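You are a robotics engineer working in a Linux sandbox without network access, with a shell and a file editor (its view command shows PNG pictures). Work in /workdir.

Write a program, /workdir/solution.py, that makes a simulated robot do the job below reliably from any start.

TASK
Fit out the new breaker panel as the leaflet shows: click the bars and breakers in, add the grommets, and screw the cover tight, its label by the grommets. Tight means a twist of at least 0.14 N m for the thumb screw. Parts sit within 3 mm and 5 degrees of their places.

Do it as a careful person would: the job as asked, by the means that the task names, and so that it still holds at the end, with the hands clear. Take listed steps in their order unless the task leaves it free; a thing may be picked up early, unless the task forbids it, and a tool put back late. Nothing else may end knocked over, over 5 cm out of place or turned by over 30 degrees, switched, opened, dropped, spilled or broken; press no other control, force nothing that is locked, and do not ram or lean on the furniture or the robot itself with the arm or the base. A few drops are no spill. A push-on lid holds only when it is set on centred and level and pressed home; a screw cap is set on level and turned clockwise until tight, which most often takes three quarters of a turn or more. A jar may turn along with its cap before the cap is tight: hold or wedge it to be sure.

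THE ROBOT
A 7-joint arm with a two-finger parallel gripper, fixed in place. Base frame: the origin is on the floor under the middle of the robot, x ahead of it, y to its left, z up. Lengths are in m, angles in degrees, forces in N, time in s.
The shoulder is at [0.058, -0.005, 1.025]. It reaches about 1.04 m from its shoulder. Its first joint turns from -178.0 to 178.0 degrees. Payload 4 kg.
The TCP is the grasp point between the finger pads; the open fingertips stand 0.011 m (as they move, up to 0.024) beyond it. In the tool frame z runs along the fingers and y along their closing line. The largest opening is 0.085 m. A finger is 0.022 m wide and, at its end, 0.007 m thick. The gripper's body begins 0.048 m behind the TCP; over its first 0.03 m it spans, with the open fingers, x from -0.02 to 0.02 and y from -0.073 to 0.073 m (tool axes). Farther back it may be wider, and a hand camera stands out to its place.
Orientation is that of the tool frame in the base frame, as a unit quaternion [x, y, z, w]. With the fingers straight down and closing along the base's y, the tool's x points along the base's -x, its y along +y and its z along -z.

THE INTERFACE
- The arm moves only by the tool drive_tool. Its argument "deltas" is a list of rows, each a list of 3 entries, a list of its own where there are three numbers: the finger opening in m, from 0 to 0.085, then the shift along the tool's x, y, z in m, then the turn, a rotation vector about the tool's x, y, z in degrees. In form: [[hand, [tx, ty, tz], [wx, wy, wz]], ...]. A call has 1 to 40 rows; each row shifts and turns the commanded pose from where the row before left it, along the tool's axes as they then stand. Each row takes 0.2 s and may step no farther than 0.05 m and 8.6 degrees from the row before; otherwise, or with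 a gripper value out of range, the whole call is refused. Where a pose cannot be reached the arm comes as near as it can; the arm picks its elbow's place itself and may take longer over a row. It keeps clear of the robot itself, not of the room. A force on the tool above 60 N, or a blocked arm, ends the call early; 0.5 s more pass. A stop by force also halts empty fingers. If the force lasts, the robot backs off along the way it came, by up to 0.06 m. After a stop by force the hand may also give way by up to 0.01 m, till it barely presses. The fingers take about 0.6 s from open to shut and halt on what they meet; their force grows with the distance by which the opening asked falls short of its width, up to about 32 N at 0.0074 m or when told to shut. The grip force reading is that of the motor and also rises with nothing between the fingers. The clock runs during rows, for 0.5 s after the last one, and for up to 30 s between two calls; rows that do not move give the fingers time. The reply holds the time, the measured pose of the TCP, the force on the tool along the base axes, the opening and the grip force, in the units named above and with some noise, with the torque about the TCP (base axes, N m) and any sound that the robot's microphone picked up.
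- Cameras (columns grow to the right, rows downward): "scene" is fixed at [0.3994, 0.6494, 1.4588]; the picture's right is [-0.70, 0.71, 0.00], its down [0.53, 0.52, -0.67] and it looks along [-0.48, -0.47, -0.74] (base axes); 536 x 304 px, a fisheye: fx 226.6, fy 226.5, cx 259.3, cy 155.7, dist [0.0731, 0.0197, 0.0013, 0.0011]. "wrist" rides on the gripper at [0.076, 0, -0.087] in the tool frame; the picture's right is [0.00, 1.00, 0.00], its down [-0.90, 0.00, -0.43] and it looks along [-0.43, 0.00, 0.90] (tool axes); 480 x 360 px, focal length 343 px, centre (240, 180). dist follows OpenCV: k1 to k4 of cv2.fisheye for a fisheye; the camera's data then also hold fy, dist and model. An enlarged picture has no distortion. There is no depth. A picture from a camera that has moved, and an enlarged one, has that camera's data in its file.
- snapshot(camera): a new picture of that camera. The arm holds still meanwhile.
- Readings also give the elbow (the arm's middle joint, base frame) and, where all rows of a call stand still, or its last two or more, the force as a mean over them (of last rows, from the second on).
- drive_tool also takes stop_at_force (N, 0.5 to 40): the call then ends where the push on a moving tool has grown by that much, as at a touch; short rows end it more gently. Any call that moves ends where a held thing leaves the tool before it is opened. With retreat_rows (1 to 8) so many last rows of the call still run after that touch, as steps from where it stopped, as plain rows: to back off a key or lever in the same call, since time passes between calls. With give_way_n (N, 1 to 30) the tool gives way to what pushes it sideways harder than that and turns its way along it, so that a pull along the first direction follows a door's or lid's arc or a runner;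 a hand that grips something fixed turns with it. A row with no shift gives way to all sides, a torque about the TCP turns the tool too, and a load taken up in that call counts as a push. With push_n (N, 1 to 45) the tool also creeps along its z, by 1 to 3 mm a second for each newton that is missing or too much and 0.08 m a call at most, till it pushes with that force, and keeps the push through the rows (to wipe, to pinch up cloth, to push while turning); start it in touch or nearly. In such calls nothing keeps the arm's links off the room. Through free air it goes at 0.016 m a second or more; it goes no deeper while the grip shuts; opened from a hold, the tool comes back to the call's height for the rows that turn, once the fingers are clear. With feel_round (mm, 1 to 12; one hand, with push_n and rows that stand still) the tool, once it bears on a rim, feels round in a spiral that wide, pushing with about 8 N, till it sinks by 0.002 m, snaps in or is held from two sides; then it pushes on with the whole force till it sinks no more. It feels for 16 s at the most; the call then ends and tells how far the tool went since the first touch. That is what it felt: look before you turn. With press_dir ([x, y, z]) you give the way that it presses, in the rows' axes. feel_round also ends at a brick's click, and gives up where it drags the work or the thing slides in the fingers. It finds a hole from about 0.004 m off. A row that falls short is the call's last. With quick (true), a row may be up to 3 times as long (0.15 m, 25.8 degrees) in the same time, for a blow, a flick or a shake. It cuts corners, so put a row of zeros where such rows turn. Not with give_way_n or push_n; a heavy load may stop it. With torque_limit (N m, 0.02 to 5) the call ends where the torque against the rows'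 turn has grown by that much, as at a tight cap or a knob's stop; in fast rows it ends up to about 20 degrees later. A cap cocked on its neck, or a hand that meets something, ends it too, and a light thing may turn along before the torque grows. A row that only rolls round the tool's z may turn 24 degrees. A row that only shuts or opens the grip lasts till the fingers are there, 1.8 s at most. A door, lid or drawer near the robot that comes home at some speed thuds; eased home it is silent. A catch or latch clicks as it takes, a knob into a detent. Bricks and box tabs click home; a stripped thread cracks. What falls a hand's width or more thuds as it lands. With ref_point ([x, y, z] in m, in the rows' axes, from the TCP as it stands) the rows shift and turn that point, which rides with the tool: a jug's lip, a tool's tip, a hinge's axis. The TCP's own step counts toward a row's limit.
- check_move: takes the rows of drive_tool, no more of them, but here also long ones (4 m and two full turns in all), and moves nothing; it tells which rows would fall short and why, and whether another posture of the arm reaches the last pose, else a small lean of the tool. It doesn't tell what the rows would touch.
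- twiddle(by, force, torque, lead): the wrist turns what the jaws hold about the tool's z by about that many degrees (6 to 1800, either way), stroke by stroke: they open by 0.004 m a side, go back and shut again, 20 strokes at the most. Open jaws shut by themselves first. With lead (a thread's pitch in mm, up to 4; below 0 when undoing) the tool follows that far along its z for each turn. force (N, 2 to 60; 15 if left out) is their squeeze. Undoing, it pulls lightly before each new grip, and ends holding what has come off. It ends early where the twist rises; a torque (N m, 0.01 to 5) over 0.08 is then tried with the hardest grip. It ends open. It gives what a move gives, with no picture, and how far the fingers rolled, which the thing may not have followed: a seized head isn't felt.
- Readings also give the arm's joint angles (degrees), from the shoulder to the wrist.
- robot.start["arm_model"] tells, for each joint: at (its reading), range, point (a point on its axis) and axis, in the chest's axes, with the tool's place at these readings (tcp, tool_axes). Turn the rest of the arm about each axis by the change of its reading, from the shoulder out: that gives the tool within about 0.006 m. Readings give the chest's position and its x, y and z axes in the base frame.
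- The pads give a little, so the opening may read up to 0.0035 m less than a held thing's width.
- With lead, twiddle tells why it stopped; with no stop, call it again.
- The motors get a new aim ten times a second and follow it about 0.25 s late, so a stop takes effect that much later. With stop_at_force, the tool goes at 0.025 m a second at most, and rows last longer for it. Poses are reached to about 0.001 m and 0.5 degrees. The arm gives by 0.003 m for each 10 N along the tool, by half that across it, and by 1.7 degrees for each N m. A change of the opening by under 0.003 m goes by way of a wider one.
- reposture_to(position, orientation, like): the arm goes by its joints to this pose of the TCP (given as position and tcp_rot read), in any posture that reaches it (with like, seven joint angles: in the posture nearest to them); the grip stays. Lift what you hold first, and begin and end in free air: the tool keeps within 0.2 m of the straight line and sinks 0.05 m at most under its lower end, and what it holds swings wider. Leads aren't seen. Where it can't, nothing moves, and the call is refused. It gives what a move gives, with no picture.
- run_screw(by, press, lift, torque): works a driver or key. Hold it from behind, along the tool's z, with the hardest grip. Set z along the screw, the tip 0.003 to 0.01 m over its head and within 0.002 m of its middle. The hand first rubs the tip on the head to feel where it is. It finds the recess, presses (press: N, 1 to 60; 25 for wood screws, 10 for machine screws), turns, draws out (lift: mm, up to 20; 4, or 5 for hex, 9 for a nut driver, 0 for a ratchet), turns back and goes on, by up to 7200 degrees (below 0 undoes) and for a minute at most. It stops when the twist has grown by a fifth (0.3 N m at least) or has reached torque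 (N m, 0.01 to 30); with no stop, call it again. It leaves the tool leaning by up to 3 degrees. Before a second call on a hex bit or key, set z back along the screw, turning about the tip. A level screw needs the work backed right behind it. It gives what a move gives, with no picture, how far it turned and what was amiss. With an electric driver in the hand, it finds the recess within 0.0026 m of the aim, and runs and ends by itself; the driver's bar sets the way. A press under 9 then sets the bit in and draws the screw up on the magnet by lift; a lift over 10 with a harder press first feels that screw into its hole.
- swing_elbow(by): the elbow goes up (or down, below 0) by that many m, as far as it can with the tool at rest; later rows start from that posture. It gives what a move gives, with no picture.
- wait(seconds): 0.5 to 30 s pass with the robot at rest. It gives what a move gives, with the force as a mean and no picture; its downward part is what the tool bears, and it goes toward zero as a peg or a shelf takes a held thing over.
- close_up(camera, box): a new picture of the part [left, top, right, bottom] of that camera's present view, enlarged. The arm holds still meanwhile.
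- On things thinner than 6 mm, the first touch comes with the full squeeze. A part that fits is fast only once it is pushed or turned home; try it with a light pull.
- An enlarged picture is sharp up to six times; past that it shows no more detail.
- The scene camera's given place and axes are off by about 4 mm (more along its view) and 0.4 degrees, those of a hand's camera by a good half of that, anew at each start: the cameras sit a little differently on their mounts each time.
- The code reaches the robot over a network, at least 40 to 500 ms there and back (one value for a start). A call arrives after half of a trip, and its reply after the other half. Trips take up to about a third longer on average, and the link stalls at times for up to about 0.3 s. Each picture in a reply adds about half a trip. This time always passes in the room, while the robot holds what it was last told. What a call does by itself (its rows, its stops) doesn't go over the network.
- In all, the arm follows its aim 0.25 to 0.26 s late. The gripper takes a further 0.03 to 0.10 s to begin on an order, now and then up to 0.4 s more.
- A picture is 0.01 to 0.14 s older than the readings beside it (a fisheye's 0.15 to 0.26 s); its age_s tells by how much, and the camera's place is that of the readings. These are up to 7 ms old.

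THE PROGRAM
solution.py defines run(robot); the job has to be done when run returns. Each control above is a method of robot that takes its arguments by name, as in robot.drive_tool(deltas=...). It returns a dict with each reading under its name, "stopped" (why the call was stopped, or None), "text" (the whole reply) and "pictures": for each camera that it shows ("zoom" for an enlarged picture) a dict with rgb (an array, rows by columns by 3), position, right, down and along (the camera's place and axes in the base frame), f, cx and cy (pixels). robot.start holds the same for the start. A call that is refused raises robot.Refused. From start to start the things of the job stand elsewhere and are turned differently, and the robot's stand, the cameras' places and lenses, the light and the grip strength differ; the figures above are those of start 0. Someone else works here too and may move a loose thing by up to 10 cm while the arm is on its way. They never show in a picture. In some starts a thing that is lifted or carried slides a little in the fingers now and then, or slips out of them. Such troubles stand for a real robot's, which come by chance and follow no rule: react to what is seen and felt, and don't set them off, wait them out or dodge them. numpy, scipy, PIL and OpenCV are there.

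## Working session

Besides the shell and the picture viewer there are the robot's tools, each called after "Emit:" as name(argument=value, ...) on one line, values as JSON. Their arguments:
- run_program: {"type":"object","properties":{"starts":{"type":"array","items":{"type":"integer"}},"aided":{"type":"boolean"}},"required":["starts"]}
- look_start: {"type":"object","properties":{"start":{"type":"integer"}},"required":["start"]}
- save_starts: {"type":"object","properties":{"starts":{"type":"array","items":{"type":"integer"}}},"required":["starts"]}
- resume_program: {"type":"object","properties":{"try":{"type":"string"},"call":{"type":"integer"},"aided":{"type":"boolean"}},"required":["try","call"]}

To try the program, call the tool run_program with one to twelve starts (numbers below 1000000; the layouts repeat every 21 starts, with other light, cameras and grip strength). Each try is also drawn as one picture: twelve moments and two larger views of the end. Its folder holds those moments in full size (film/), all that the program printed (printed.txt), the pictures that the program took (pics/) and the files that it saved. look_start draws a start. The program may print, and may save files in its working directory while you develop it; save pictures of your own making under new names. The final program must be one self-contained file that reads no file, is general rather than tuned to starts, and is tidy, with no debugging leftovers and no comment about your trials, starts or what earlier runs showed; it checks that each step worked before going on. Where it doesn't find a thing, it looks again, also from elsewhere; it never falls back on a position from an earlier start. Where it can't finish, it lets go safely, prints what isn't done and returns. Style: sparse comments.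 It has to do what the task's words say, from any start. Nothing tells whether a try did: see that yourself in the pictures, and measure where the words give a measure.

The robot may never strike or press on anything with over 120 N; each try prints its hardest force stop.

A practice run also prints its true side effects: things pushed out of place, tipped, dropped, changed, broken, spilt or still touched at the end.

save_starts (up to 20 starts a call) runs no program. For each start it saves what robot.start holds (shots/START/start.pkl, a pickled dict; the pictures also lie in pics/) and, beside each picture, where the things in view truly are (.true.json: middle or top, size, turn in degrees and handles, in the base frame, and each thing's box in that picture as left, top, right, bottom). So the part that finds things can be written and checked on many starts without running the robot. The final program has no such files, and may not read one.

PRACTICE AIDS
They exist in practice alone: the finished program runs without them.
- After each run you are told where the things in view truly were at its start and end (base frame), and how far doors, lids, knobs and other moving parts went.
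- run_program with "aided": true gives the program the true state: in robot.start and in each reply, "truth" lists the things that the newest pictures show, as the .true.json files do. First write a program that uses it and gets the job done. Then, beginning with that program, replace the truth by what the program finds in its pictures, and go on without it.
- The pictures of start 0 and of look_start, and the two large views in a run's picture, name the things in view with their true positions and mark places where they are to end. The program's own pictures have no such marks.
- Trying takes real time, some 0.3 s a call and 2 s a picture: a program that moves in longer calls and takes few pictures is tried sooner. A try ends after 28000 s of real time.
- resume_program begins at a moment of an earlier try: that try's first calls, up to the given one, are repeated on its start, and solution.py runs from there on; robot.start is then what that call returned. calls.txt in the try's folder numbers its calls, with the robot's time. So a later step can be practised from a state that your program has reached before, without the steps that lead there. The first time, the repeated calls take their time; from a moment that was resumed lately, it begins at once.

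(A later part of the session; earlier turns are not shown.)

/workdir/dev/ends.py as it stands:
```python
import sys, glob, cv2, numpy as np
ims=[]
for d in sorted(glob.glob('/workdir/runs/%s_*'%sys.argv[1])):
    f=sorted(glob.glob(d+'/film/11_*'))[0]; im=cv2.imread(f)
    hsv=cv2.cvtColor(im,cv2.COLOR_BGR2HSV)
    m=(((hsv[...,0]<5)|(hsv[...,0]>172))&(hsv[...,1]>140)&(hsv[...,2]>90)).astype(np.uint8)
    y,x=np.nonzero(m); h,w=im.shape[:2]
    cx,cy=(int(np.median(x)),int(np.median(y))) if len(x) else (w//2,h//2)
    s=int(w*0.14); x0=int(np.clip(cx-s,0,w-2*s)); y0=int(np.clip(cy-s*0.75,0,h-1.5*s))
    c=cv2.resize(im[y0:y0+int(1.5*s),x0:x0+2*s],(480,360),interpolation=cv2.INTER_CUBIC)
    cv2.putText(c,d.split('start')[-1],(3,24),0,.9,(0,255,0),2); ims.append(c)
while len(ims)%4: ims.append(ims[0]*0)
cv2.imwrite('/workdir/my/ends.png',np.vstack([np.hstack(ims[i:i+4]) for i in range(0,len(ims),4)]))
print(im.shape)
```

Emit:
run_program(starts=[236,237,238,239,240,241,242,243,244,245,252,253])

```text
start 236: the program ran to its end; ended at 1438 s after 748 calls; force stops 0; side effects: none; picture: runs/028_start236/film.png
truly, at the start (base frame, m): cable grommet middle [0.542, 0.046, 0.752], turned -30.0 degrees; cable grommet middle [0.71, -0.04, 0.752], turned -55.0 degrees; cable grommet middle [0.653, -0.034, 0.752], turned -156.0 degrees; panel cover middle [0.845, -0.095, 0.77], turned 45.0 degrees; neutral bar middle [0.412, 0.146, 0.748], turned -43.0 degrees; ground bar middle [0.479, 0.143, 0.748], turned 132.0 degrees; main breaker middle [0.354, 0.276, 0.775], turned -131.0 degrees; double breaker middle [0.217, 0.353, 0.775], turned -40.0 degrees; breaker middle [0.541, 0.486, 0.775], turned -121.0 degrees; breaker middle [0.472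, 0.284, 0.775], turned -18.0 degrees; breaker middle [0.385, 0.549, 0.775], turned 79.0 degrees; breaker middle [0.311, 0.344, 0.775], turned -32.0 degrees; breaker middle [0.507, 0.414, 0.775], turned 107.0 degrees; breaker middle [0.413, 0.464, 0.775], turned -28.0 degrees; breaker middle [0.63, 0.375, 0.775], turned -126.0 degrees; breaker middle [0.399, 0.356, 0.775], turned -35.0 degrees
truly, at the end (base frame, m): cable grommet middle [0.542, 0.16, 0.794], turned -45.0 degrees; cable grommet middle [0.656, 0.048, 0.794], turned -45.0 degrees; cable grommet middle [0.599, 0.103, 0.794], turned 135.0 degrees; panel cover middle [0.664, 0.17, 0.818], turned -45.0 degrees; main breaker middle [0.598, 0.237, 0.789], turned -45.0 degrees; double breaker middle [0.624, 0.21, 0.789], turned -45.0 degrees; breaker middle [0.685, 0.15, 0.789], turned -45.0 degrees; breaker middle [0.658, 0.176, 0.789], turned -45.0 degrees; breaker middle [0.725, 0.109, 0.789], turned -45.0 degrees; breaker middle [0.698, 0.136, 0.789], turned -45.0 degrees; breaker middle [0.645, 0.19, 0.789], turned -45.0 degrees; breaker middle [0.739, 0.096, 0.789], turned -45.0 degrees; breaker middle [0.671, 0.163, 0.789], turned -45.0 degrees; breaker middle [0.712, 0.123, 0.789], turned -45.0 degrees; thumb screw middle [0.503, 0.216, 0.81], turned -56.0 degrees; thumb screw middle [0.619, 0.332, 0.81], turned -7.0 degrees
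The panel is fitted out and its cover is tight.

start 237: the program ran to its end; ended at 1647 s after 809 calls; force stops 0; side effects: none; picture: runs/028_start237/film.png
truly, at the start (base frame, m): cable grommet middle [0.581, 0.136, 0.752], turned 34.0 degrees; cable grommet middle [0.609, 0.052, 0.752], turned -102.0 degrees; cable grommet middle [0.741, -0.026, 0.752], turned -3.0 degrees; panel cover middle [0.878, -0.093, 0.77], turned 44.0 degrees; neutral bar middle [0.459, 0.129, 0.748], turned -41.0 degrees; ground bar middle [0.506, 0.221, 0.748], turned -65.0 degrees; main breaker middle [0.361, 0.254, 0.775], turned 94.0 degrees; double breaker middle [0.298, 0.339, 0.775], turned -114.0 degrees; breaker middle [0.581, 0.502, 0.775], turned 155.0 degrees; breaker middle [0.501, 0.312, 0.775], turned 46.0 degrees; breaker middle [0.286, 0.458, 0.775], turned 100.0 degrees; breaker middle [0.412, 0.385, 0.775], turned 133.0 degrees; breaker middle [0.47, 0.614, 0.775], turned 19.0 degrees; breaker middle [0.517, 0.535, 0.775], turned 99.0 degrees; breaker middle [0.607, 0.398, 0.775], turned -152.0 degrees; breaker middle [0.423, 0.334, 0.775], turned -41.0 degrees
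truly, at the end (base frame, m): cable grommet middle [0.578, 0.195, 0.794], turned -45.0 degrees; cable grommet middle [0.634, 0.139, 0.794], turned -45.0 degrees; cable grommet middle [0.69, 0.083, 0.794], turned -45.0 degrees; panel cover middle [0.7, 0.204, 0.818], turned -45.0 degrees; main breaker middle [0.633, 0.272, 0.789], turned -45.0 degrees; double breaker middle [0.66, 0.245, 0.789], turned -45.0 degrees; breaker middle [0.68, 0.225, 0.789], turned -45.0 degrees; breaker middle [0.693, 0.212, 0.789], turned -45.0 degrees; breaker middle [0.76, 0.145, 0.789], turned -45.0 degrees; breaker middle [0.72, 0.185, 0.789], turned -45.0 degrees; breaker middle [0.734, 0.171, 0.789], turned -45.0 degrees; breaker middle [0.774, 0.131, 0.789], turned -45.0 degrees; breaker middle [0.707, 0.198, 0.789], turned -45.0 degrees; breaker middle [0.747, 0.158, 0.789], turned -45.0 degrees; thumb screw middle [0.538, 0.251, 0.81], turned -17.0 degrees; thumb screw middle [0.746, 0.043, 0.81], turned -74.0 degrees
The panel is fitted out and its cover is tight.

start 238: the program ran to its end; ended at 1855 s after 974 calls; force stops 0; side effects: none; picture: runs/028_start238/film.png
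truly, at the start (base frame, m): cable grommet middle [0.381, -0.463, 0.752], turned -130.0 degrees; cable grommet middle [0.403, -0.524, 0.752], turned 72.0 degrees; cable grommet middle [0.404, -0.611, 0.752], turned 33.0 degrees; panel cover middle [0.503, -0.847, 0.752], turned -83.0 degrees; neutral bar middle [0.352, -0.345, 0.748], turned -89.0 degrees; ground bar middle [0.407, -0.359, 0.748], turned -100.0 degrees; main breaker middle [0.332, -0.179, 0.775], turned 167.0 degrees; double breaker middle [0.386, -0.082, 0.775], turned -89.0 degrees; breaker middle [0.704, -0.194, 0.775], turned -92.0 degrees; breaker middle [0.457, -0.231, 0.775], turned -55.0 degrees; breaker middle [0.473, -0.007, 0.775], turned -118.0 degrees; breaker middle [0.57, -0.123, 0.775], turned -10.0 degrees; breaker middle [0.692, -0.004, 0.775], turned 133.0 degrees; breaker middle [0.648, -0.107, 0.775], turned -122.0 degrees; breaker middle [0.647, -0.276, 0.775], turned -148.0 degrees; breaker middle [0.437, -0.134, 0.775], turned -92.0 degrees
truly, at the end (base frame, m): cable grommet middle [0.446, -0.37, 0.794], turned -90.0 degrees; cable grommet middle [0.446, -0.45, 0.794], turned 90.0 degrees; panel cover middle [0.54, -0.449, 0.818], turned -90.0 degrees; main breaker middle [0.54, -0.355, 0.789], turned -90.0 degrees; double breaker middle [0.54, -0.393, 0.789], turned -90.0 degrees; breaker middle [0.54, -0.421, 0.789], turned -91.0 degrees; breaker middle [0.54, -0.44, 0.789], turned -90.0 degrees; breaker middle [0.54, -0.535, 0.789], turned -90.0 degrees; breaker middle [0.54, -0.478, 0.789], turned -90.0 degrees; breaker middle [0.54, -0.497, 0.789], turned -91.0 degrees; breaker middle [0.54, -0.554, 0.789], turned -90.0 degrees; breaker middle [0.54, -0.459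, 0.789], turned -90.0 degrees; breaker middle [0.54, -0.516, 0.789], turned -90.0 degrees; thumb screw middle [0.458, -0.303, 0.81], turned -75.0 degrees; thumb screw middle [0.622, -0.303, 0.81], turned 38.0 degrees; thumb screw middle [0.458, -0.597, 0.81], turned -78.0 degrees
The panel is fitted out and its cover is tight.

start 239: the program ran to its end; ended at 1671 s after 839 calls; force stops 0; side effects: none; picture: runs/028_start239/film.png
truly, at the start (base frame, m): cable grommet middle [0.584, 0.14, 0.752], turned 32.0 degrees; cable grommet middle [0.59, 0.079, 0.752], turned 19.0 degrees; cable grommet middle [0.641, 0.115, 0.752], turned 150.0 degrees; panel cover middle [0.856, -0.065, 0.77], turned 38.0 degrees; neutral bar middle [0.391, 0.184, 0.748], turned 137.0 degrees; ground bar middle [0.51, 0.149, 0.748], turned -39.0 degrees; main breaker middle [0.384, 0.299, 0.775], turned -14.0 degrees; double breaker middle [0.198, 0.412, 0.775], turned -131.0 degrees; breaker middle [0.545, 0.513, 0.775], turned -114.0 degrees; breaker middle [0.452, 0.38, 0.775], turned -55.0 degrees; breaker middle [0.269, 0.506, 0.775], turned -23.0 degrees; breaker middle [0.359, 0.449, 0.775], turned -65.0 degrees; breaker middle [0.578, 0.619, 0.775], turned 47.0 degrees; breaker middle [0.47, 0.5, 0.775], turned -144.0 degrees; breaker middle [0.551, 0.407, 0.775], turned 147.0 degrees; breaker middle [0.418, 0.436, 0.775], turned -38.0 degrees
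truly, at the end (base frame, m): cable grommet middle [0.542, 0.231, 0.794], turned -45.0 degrees; cable grommet middle [0.599, 0.176, 0.794], turned -45.0 degrees; cable grommet middle [0.656, 0.118, 0.794], turned 135.0 degrees; panel cover middle [0.665, 0.241, 0.818], turned -45.0 degrees; main breaker middle [0.597, 0.308, 0.789], turned -45.0 degrees; double breaker middle [0.624, 0.281, 0.789], turned -45.0 degrees; breaker middle [0.644, 0.261, 0.789], turned -45.0 degrees; breaker middle [0.658, 0.247, 0.789], turned -45.0 degrees; breaker middle [0.725, 0.18, 0.789], turned -45.0 degrees; breaker middle [0.685, 0.221, 0.789], turned -45.0 degrees; breaker middle [0.698, 0.207, 0.789], turned -45.0 degrees; breaker middle [0.739, 0.167, 0.789], turned -45.0 degrees; breaker middle [0.671, 0.234, 0.789], turned -45.0 degrees; breaker middle [0.712, 0.194, 0.789], turned -45.0 degrees; thumb screw middle [0.503, 0.287, 0.81], turned -100.0 degrees; thumb screw middle [0.827, 0.195, 0.81], turned 66.0 degrees
The panel is fitted out and its cover is tight.

start 240: the program ran to its end; ended at 1971 s after 904 calls; force stops 0; side effects: none; picture: runs/028_start240/film.png
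truly, at the start (base frame, m): cable grommet middle [0.675, 0.101, 0.752], turned -160.0 degrees; cable grommet middle [0.705, 0.062, 0.752], turned -98.0 degrees; cable grommet middle [0.741, 0.018, 0.752], turned -76.0 degrees; panel cover middle [0.916, 0.013, 0.77], turned -136.0 degrees; neutral bar middle [0.499, 0.173, 0.748], turned -47.0 degrees; ground bar middle [0.594, 0.215, 0.748], turned -36.0 degrees; main breaker middle [0.414, 0.315, 0.775], turned -48.0 degrees; double breaker middle [0.351, 0.383, 0.775], turned -82.0 degrees; breaker middle [0.574, 0.531, 0.775], turned 76.0 degrees; breaker middle [0.507, 0.278, 0.775], turned -43.0 degrees; breaker middle [0.282, 0.465, 0.775], turned -145.0 degrees; breaker middle [0.432, 0.466, 0.775], turned -60.0 degrees; breaker middle [0.402, 0.622, 0.775], turned -168.0 degrees; breaker middle [0.517, 0.5, 0.775], turned 33.0 degrees; breaker middle [0.6, 0.44, 0.775], turned 132.0 degrees; breaker middle [0.531, 0.363, 0.775], turned -36.0 degrees
truly, at the end (base frame, m): cable grommet middle [0.613, 0.232, 0.794], turned 135.0 degrees; cable grommet middle [0.67, 0.175, 0.794], turned -45.0 degrees; cable grommet middle [0.726, 0.117, 0.794], turned -45.0 degrees; panel cover middle [0.735, 0.241, 0.818], turned -45.0 degrees; main breaker middle [0.668, 0.308, 0.789], turned -45.0 degrees; double breaker middle [0.695, 0.281, 0.789], turned -45.0 degrees; breaker middle [0.715, 0.261, 0.789], turned -45.0 degrees; breaker middle [0.729, 0.247, 0.789], turned -45.0 degrees; breaker middle [0.796, 0.18, 0.789], turned -44.0 degrees; breaker middle [0.756, 0.22, 0.789], turned -45.0 degrees; breaker middle [0.769, 0.207, 0.789], turned -45.0 degrees; breaker middle [0.809, 0.167, 0.789], turned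 -45.0 degrees; breaker middle [0.742, 0.234, 0.789], turned -45.0 degrees; breaker middle [0.782, 0.193, 0.789], turned -45.0 degrees; thumb screw middle [0.573, 0.286, 0.81], turned -46.0 degrees; thumb screw middle [0.689, 0.402, 0.81], turned -159.0 degrees
The panel is fitted out and its cover is tight.

start 241: the program ran to its end; ended at 1721 s after 742 calls; force stops 0; side effects: none; picture: runs/028_start241/film.png
truly, at the start (base frame, m): cable grommet middle [0.338, -0.343, 0.752], turned -170.0 degrees; cable grommet middle [0.378, -0.47, 0.752], turned 59.0 degrees; cable grommet middle [0.376, -0.559, 0.752], turned -66.0 degrees; panel cover middle [0.449, -0.732, 0.77], turned -2.0 degrees; neutral bar middle [0.3, -0.267, 0.748], turned -90.0 degrees; ground bar middle [0.361, -0.245, 0.748], turned -91.0 degrees; main breaker middle [0.329, -0.113, 0.775], turned 139.0 degrees; double breaker middle [0.29, 0.103, 0.775], turned -20.0 degrees; breaker middle [0.527, -0.03, 0.775], turned -93.0 degrees; breaker middle [0.476, -0.129, 0.775], turned -78.0 degrees; breaker middle [0.383, 0.06, 0.775], turned 11.0 degrees; breaker middle [0.283, -0.027, 0.775], turned -97.0 degrees; breaker middle [0.456, 0.038, 0.775], turned 133.0 degrees; breaker middle [0.658, -0.008, 0.775], turned 155.0 degrees; breaker middle [0.618, -0.1, 0.775], turned -52.0 degrees; breaker middle [0.404, -0.03, 0.775], turned 107.0 degrees
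truly, at the end (base frame, m): cable grommet middle [0.397, -0.27, 0.794], turned -90.0 degrees; cable grommet middle [0.396, -0.431, 0.794], turned 90.0 degrees; panel cover middle [0.49, -0.35, 0.818], turned -90.0 degrees; main breaker middle [0.49, -0.255, 0.789], turned -90.0 degrees; double breaker middle [0.49, -0.293, 0.789], turned -90.0 degrees; breaker middle [0.49, -0.322, 0.789], turned -90.0 degrees; breaker middle [0.49, -0.341, 0.789], turned -90.0 degrees; breaker middle [0.49, -0.436, 0.789], turned -90.0 degrees; breaker middle [0.49, -0.379, 0.789], turned -90.0 degrees; breaker middle [0.49, -0.398, 0.789], turned -90.0 degrees; breaker middle [0.49, -0.455, 0.789], turned -90.0 degrees; breaker middle [0.49, -0.36, 0.789], turned -90.0 degrees; breaker middle [0.49, -0.417, 0.789], turned -90.0 degrees; thumb screw middle [0.408, -0.203, 0.81], turned -102.0 degrees; thumb screw middle [0.572, -0.203, 0.81], turned -86.0 degrees; thumb screw middle [0.408, -0.497, 0.81], turned -108.0 degrees
The panel is fitted out and its cover is tight.

start 242: the program ran to its end; ended at 1726 s after 931 calls; force stops 0; side effects: none; picture: runs/028_start242/film.png
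truly, at the start (base frame, m): cable grommet middle [0.676, 0.037, 0.752], turned -45.0 degrees; cable grommet middle [0.765, -0.082, 0.752], turned -166.0 degrees; panel cover middle [0.993, -0.169, 0.77], turned 68.0 degrees; neutral bar middle [0.533, 0.047, 0.748], turned 116.0 degrees; ground bar middle [0.569, 0.105, 0.748], turned -35.0 degrees; main breaker middle [0.4, 0.231, 0.775], turned 112.0 degrees; double breaker middle [0.307, 0.35, 0.775], turned 35.0 degrees; breaker middle [0.604, 0.394, 0.775], turned -63.0 degrees; breaker middle [0.558, 0.26, 0.775], turned -22.0 degrees; breaker middle [0.427, 0.355, 0.775], turned 142.0 degrees; breaker middle [0.48, 0.334, 0.775], turned -62.0 degrees; breaker middle [0.472, 0.432, 0.775], turned 81.0 degrees; breaker middle [0.564, 0.461, 0.775], turned -153.0 degrees; breaker middle [0.677, 0.322, 0.775], turned 67.0 degrees; breaker middle [0.505, 0.286, 0.775], turned -51.0 degrees
truly, at the end (base frame, m): cable grommet middle [0.649, 0.126, 0.794], turned -45.0 degrees; cable grommet middle [0.761, 0.012, 0.794], turned -45.0 degrees; cable grommet middle [0.705, 0.068, 0.794], turned 135.0 degrees; panel cover middle [0.771, 0.134, 0.818], turned -45.0 degrees; main breaker middle [0.703, 0.202, 0.789], turned -45.0 degrees; double breaker middle [0.73, 0.175, 0.789], turned -45.0 degrees; breaker middle [0.751, 0.155, 0.789], turned -45.0 degrees; breaker middle [0.764, 0.141, 0.789], turned -45.0 degrees; breaker middle [0.831, 0.074, 0.789], turned -45.0 degrees; breaker middle [0.791, 0.115, 0.789], turned -45.0 degrees; breaker middle [0.804, 0.101, 0.789], turned -45.0 degrees; breaker middle [0.845, 0.061, 0.789], turned -44.0 degrees; breaker middle [0.777, 0.128, 0.789], turned -45.0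 degrees; breaker middle [0.818, 0.088, 0.789], turned -45.0 degrees; thumb screw middle [0.817, -0.027, 0.81], turned 0.0 degrees; thumb screw middle [0.609, 0.181, 0.81], turned -116.0 degrees
The panel is fitted out and its cover is tight.

start 243: the program ran to its end; ended at 1715 s after 801 calls; force stops 0; side effects: none; picture: runs/028_start243/film.png
truly, at the start (base frame, m): cable grommet middle [0.591, 0.024, 0.752], turned -135.0 degrees; cable grommet middle [0.661, 0.015, 0.752], turned -63.0 degrees; cable grommet middle [0.608, -0.006, 0.752], turned 33.0 degrees; panel cover middle [0.896, -0.129, 0.764], turned -80.0 degrees; neutral bar middle [0.418, 0.12, 0.748], turned -74.0 degrees; ground bar middle [0.535, 0.132, 0.748], turned -35.0 degrees; main breaker middle [0.344, 0.234, 0.775], turned -174.0 degrees; double breaker middle [0.244, 0.386, 0.775], turned -118.0 degrees; breaker middle [0.584, 0.446, 0.775], turned -40.0 degrees; breaker middle [0.458, 0.259, 0.775], turned -30.0 degrees; breaker middle [0.354, 0.462, 0.775], turned 87.0 degrees; breaker middle [0.401, 0.424, 0.775], turned -45.0 degrees; breaker middle [0.496, 0.619, 0.775], turned -137.0 degrees; breaker middle [0.486, 0.498, 0.775], turned -119.0 degrees; breaker middle [0.498, 0.392, 0.775], turned 167.0 degrees; breaker middle [0.417, 0.339, 0.775], turned -16.0 degrees
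truly, at the end (base frame, m): cable grommet middle [0.542, 0.161, 0.794], turned -45.0 degrees; cable grommet middle [0.599, 0.104, 0.794], turned -45.0 degrees; cable grommet middle [0.655, 0.047, 0.794], turned -45.0 degrees; panel cover middle [0.665, 0.169, 0.818], turned -45.0 degrees; main breaker middle [0.597, 0.237, 0.789], turned -45.0 degrees; double breaker middle [0.624, 0.21, 0.789], turned -45.0 degrees; breaker middle [0.644, 0.19, 0.789], turned -45.0 degrees; breaker middle [0.658, 0.177, 0.789], turned -45.0 degrees; breaker middle [0.725, 0.11, 0.789], turned -45.0 degrees; breaker middle [0.685, 0.15, 0.789], turned -45.0 degrees; breaker middle [0.698, 0.136, 0.789], turned -45.0 degrees; breaker middle [0.739, 0.096, 0.789], turned -45.0 degrees; breaker middle [0.671, 0.163, 0.789], turned -45.0 degrees; breaker middle [0.712, 0.123, 0.789], turned -45.0 degrees; thumb screw middle [0.711, 0.008, 0.81], turned -105.0 degrees; thumb screw middle [0.827, 0.124, 0.81], turned -50.0 degrees
The panel is fitted out and its cover is tight.

start 244: the program ran to its end; ended at 1770 s after 839 calls; force stops 0; side effects: none; picture: runs/028_start244/film.png
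truly, at the start (base frame, m): cable grommet middle [0.605, 0.075, 0.752], turned 92.0 degrees; cable grommet middle [0.763, 0.02, 0.752], turned -55.0 degrees; cable grommet middle [0.685, -0.11, 0.752], turned -155.0 degrees; panel cover middle [0.951, -0.082, 0.77], turned 42.0 degrees; neutral bar middle [0.49, 0.163, 0.748], turned 125.0 degrees; ground bar middle [0.543, 0.193, 0.748], turned -45.0 degrees; main breaker middle [0.366, 0.245, 0.775], turned -115.0 degrees; double breaker middle [0.251, 0.363, 0.775], turned -62.0 degrees; breaker middle [0.622, 0.469, 0.775], turned -23.0 degrees; breaker middle [0.5, 0.322, 0.775], turned -110.0 degrees; breaker middle [0.335, 0.44, 0.775], turned -44.0 degrees; breaker middle [0.405, 0.398, 0.775], turned -43.0 degrees; breaker middle [0.433, 0.579, 0.775], turned -173.0 degrees; breaker middle [0.546, 0.578, 0.775], turned -58.0 degrees; breaker middle [0.543, 0.407, 0.775], turned 174.0 degrees; breaker middle [0.503, 0.477, 0.775], turned -25.0 degrees
truly, at the end (base frame, m): cable grommet middle [0.578, 0.196, 0.794], turned 135.0 degrees; cable grommet middle [0.691, 0.083, 0.794], turned -45.0 degrees; cable grommet middle [0.634, 0.14, 0.794], turned -45.0 degrees; panel cover middle [0.7, 0.204, 0.818], turned -45.0 degrees; main breaker middle [0.633, 0.272, 0.789], turned -45.0 degrees; double breaker middle [0.66, 0.246, 0.789], turned -45.0 degrees; breaker middle [0.68, 0.225, 0.789], turned -45.0 degrees; breaker middle [0.693, 0.212, 0.789], turned -45.0 degrees; breaker middle [0.76, 0.145, 0.789], turned -45.0 degrees; breaker middle [0.72, 0.185, 0.789], turned -45.0 degrees; breaker middle [0.734, 0.172, 0.789], turned -45.0 degrees; breaker middle [0.774, 0.131, 0.789], turned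 -45.0 degrees; breaker middle [0.707, 0.199, 0.789], turned -45.0 degrees; breaker middle [0.747, 0.158, 0.789], turned -45.0 degrees; thumb screw middle [0.538, 0.251, 0.81], turned 114.0 degrees; thumb screw middle [0.746, 0.043, 0.81], turned 104.0 degrees
The panel is fitted out and its cover is tight.

start 245: the program ran to its end; ended at 4762 s after 1431 calls; force stops 0; side effects: none; picture: runs/028_start245/film.png
truly, at the start (base frame, m): cable grommet middle [0.67, 0.013, 0.752], turned -36.0 degrees; cable grommet middle [0.695, -0.037, 0.752], turned -31.0 degrees; cable grommet middle [0.801, -0.181, 0.752], turned -47.0 degrees; panel cover middle [1.017, -0.172, 0.765], turned -51.0 degrees; neutral bar middle [0.581, -0.092, 0.748], turned 134.0 degrees; ground bar middle [0.582, -0.008, 0.748], turned -28.0 degrees; main breaker middle [0.503, 0.119, 0.775], turned 137.0 degrees; double breaker middle [0.398, 0.159, 0.775], turned 7.0 degrees; breaker middle [0.623, 0.25, 0.775], turned -137.0 degrees; breaker middle [0.582, 0.162, 0.775], turned -113.0 degrees; breaker middle [0.341, 0.256, 0.775], turned -38.0 degrees; breaker middle [0.471, 0.262, 0.775], turned -51.0 degrees; breaker middle [0.507, 0.414, 0.775], turned -67.0 degrees; breaker middle [0.629, 0.392, 0.775], turned -74.0 degrees; breaker middle [0.691, 0.293, 0.775], turned 78.0 degrees; breaker middle [0.519, 0.23, 0.775], turned -31.0 degrees
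truly, at the end (base frame, m): cable grommet middle [0.649, 0.055, 0.794], turned -45.0 degrees; cable grommet middle [0.705, -0.001, 0.794], turned -45.0 degrees; cable grommet middle [0.762, -0.058, 0.794], turned -45.0 degrees; panel cover middle [0.777, -0.038, 0.811], turned 137.0 degrees; neutral bar middle [0.817, 0.11, 0.78], turned 135.0 degrees; ground bar middle [0.725, 0.018, 0.78], turned -45.0 degrees; main breaker middle [0.704, 0.131, 0.789], turned -45.0 degrees; double breaker middle [0.73, 0.104, 0.789], turned -45.0 degrees; breaker middle [0.751, 0.084, 0.789], turned -45.0 degrees; breaker middle [0.764, 0.071, 0.789], turned -45.0 degrees; breaker middle [0.824, -0.004, 0.798], turned -45.0 degrees; breaker middle [0.791, 0.044, 0.789], turned -45.0 degrees; breaker middle [0.796, 0.022, 0.799], turned -45.0 degrees; breaker middle [0.838, -0.017, 0.798], turned -45.0 degrees; breaker middle [0.777, 0.057, 0.789], turned -45.0 degrees; breaker middle [0.81, 0.009, 0.799], turned -45.0 degrees
Stopped: the cover could not be fitted.
Not done: grommet not fitted, grommet not fitted, grommet not fitted, cover not fitted, thumb screw not fitted, thumb screw not fitted, thumb screw not fitted, thumb screw not fitted.

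start 252: the program ran to its end; ended at 1734 s after 863 calls; force stops 0; side effects: none; picture: runs/028_start252/film.png
truly, at the start (base frame, m): cable grommet middle [0.657, -0.045, 0.752], turned 147.0 degrees; cable grommet middle [0.73, -0.139, 0.752], turned 180.0 degrees; cable grommet middle [0.806, -0.178, 0.752], turned -140.0 degrees; panel cover middle [0.982, -0.23, 0.77], turned -118.0 degrees; neutral bar middle [0.528, -0.009, 0.748], turned 95.0 degrees; ground bar middle [0.563, 0.06, 0.748], turned -45.0 degrees; main breaker middle [0.421, 0.118, 0.775], turned -71.0 degrees; double breaker middle [0.326, 0.278, 0.775], turned -108.0 degrees; breaker middle [0.628, 0.377, 0.775], turned -51.0 degrees; breaker middle [0.549, 0.161, 0.775], turned 39.0 degrees; breaker middle [0.448, 0.326, 0.775], turned -156.0 degrees; breaker middle [0.414, 0.228, 0.775], turned 152.0 degrees; breaker middle [0.574, 0.485, 0.775], turned -97.0 degrees; breaker middle [0.593, 0.405, 0.775], turned 134.0 degrees; breaker middle [0.693, 0.263, 0.775], turned -173.0 degrees; breaker middle [0.566, 0.253, 0.775], turned 17.0 degrees
truly, at the end (base frame, m): cable grommet middle [0.648, 0.054, 0.794], turned 135.0 degrees; cable grommet middle [0.705, -0.002, 0.794], turned 135.0 degrees; cable grommet middle [0.762, -0.058, 0.794], turned 135.0 degrees; panel cover middle [0.771, 0.063, 0.818], turned -45.0 degrees; main breaker middle [0.704, 0.131, 0.789], turned -45.0 degrees; double breaker middle [0.73, 0.104, 0.789], turned -45.0 degrees; breaker middle [0.751, 0.084, 0.789], turned -45.0 degrees; breaker middle [0.764, 0.071, 0.789], turned -45.0 degrees; breaker middle [0.831, 0.004, 0.789], turned -45.0 degrees; breaker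 middle [0.791, 0.044, 0.789], turned -45.0 degrees; breaker middle [0.804, 0.03, 0.789], turned -45.0 degrees; breaker middle [0.845, -0.01, 0.789], turned -45.0 degrees; breaker middle [0.777, 0.057, 0.789], turned -45.0 degrees; breaker middle [0.818, 0.017, 0.789], turned -45.0 degrees; thumb screw middle [0.609, 0.11, 0.81], turned 40.0 degrees; thumb screw middle [0.725, 0.226, 0.81], turned -116.0 degrees
The panel is fitted out and its cover is tight.

start 253: the program ran to its end; ended at 2025 s after 943 calls; force stops 0; side effects: none; picture: runs/028_start253/film.png
truly, at the start (base frame, m): cable grommet middle [0.404, -0.424, 0.752], turned 68.0 degrees; cable grommet middle [0.429, -0.525, 0.752], turned -112.0 degrees; cable grommet middle [0.424, -0.575, 0.752], turned -76.0 degrees; panel cover middle [0.508, -0.831, 0.764], turned -123.0 degrees; neutral bar middle [0.329, -0.377, 0.748], turned -87.0 degrees; ground bar middle [0.389, -0.299, 0.748], turned -102.0 degrees; main breaker middle [0.353, -0.183, 0.775], turned -92.0 degrees; double breaker middle [0.338, -0.006, 0.775], turned 171.0 degrees; breaker middle [0.71, -0.24, 0.775], turned 119.0 degrees; breaker middle [0.475, -0.225, 0.775], turned -88.0 degrees; breaker middle [0.521, 0.044, 0.775], turned -164.0 degrees; breaker middle [0.529, -0.053, 0.775], turned -129.0 degrees; breaker middle [0.703, -0.104, 0.775], turned -45.0 degrees; breaker middle [0.555, -0.12, 0.775], turned -99.0 degrees; breaker middle [0.603, -0.179, 0.775], turned -73.0 degrees; breaker middle [0.473, -0.179, 0.775], turned -83.0 degrees
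truly, at the end (base frame, m): cable grommet middle [0.447, -0.37, 0.794], turned 90.0 degrees; cable grommet middle [0.448, -0.53, 0.794], turned -90.0 degrees; cable grommet middle [0.447, -0.45, 0.794], turned -90.0 degrees; panel cover middle [0.54, -0.449, 0.818], turned -90.0 degrees; main breaker middle [0.54, -0.355, 0.789], turned -90.0 degrees; double breaker middle [0.54, -0.393, 0.789], turned -90.0 degrees; breaker middle [0.54, -0.421, 0.789], turned -90.0 degrees; breaker middle [0.54, -0.44, 0.789], turned -90.0 degrees; breaker middle [0.54, -0.535, 0.789], turned -90.0 degrees; breaker middle [0.54, -0.498, 0.789], turned -90.0 degrees; breaker middle [0.54, -0.479, 0.789], turned -90.0 degrees; breaker middle [0.54, -0.554, 0.789], turned -90.0 degrees; breaker middle [0.54, -0.459, 0.789], turned -90.0 degrees; breaker middle [0.54, -0.516, 0.789], turned -90.0 degrees; thumb screw middle [0.458, -0.303, 0.81], turned -111.0 degrees; thumb screw middle [0.622, -0.303, 0.81], turned -77.0 degrees
The panel is fitted out and its cover is tight.
```

```bash
cd /workdir && ls && ls runs | tail -15 && ls runs/028_start245 && ls runs/028_start245/film && wc -l solution.py src/* && python3 dev/ends.py 028 && cat dev/t65.py
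```

```text
dev
my
pics
runs
shots
solution.py
src
start0
027_start233
027_start234
027_start235
028_start236
028_start237
028_start238
028_start239
028_start240
028_start241
028_start242
028_start243
028_start244
028_start245
028_start252
028_start253
calls.txt
film
film.png
pics
printed.txt
solution.py
00_0s.png
01_97s.png
02_215s.png
03_423s.png
04_811s.png
05_1160s.png
06_1475s.png
07_2053s.png
08_2894s.png
09_3567s.png
10_4180s.png
11_4762s.png
  2194 solution.py
   210 src/a_geometry.py
   195 src/b_shapes.py
   379 src/c_vision.py
   156 src/d_arm.py
   440 src/e_scene.py
   359 src/f_grips.py
   486 src/g_job.py
  4419 total
(400, 640, 3)
exec(open('/workdir/dev/fw.py').read())
r=sys.argv[1]; pf=picfiles('/workdir/runs/'+r); ims=[]
for c in eval(sys.argv[2]):
    c=min(pf,key=lambda k:abs(k-c)); im=cv2.resize(loadpic(pf[c])['rgb'],(600,450),interpolation=cv2.INTER_CUBIC); cv2.putText(im,str(c),(3,24),0,.9,(0,255,0)); ims.append(im)
save(tile(ims,3))
```

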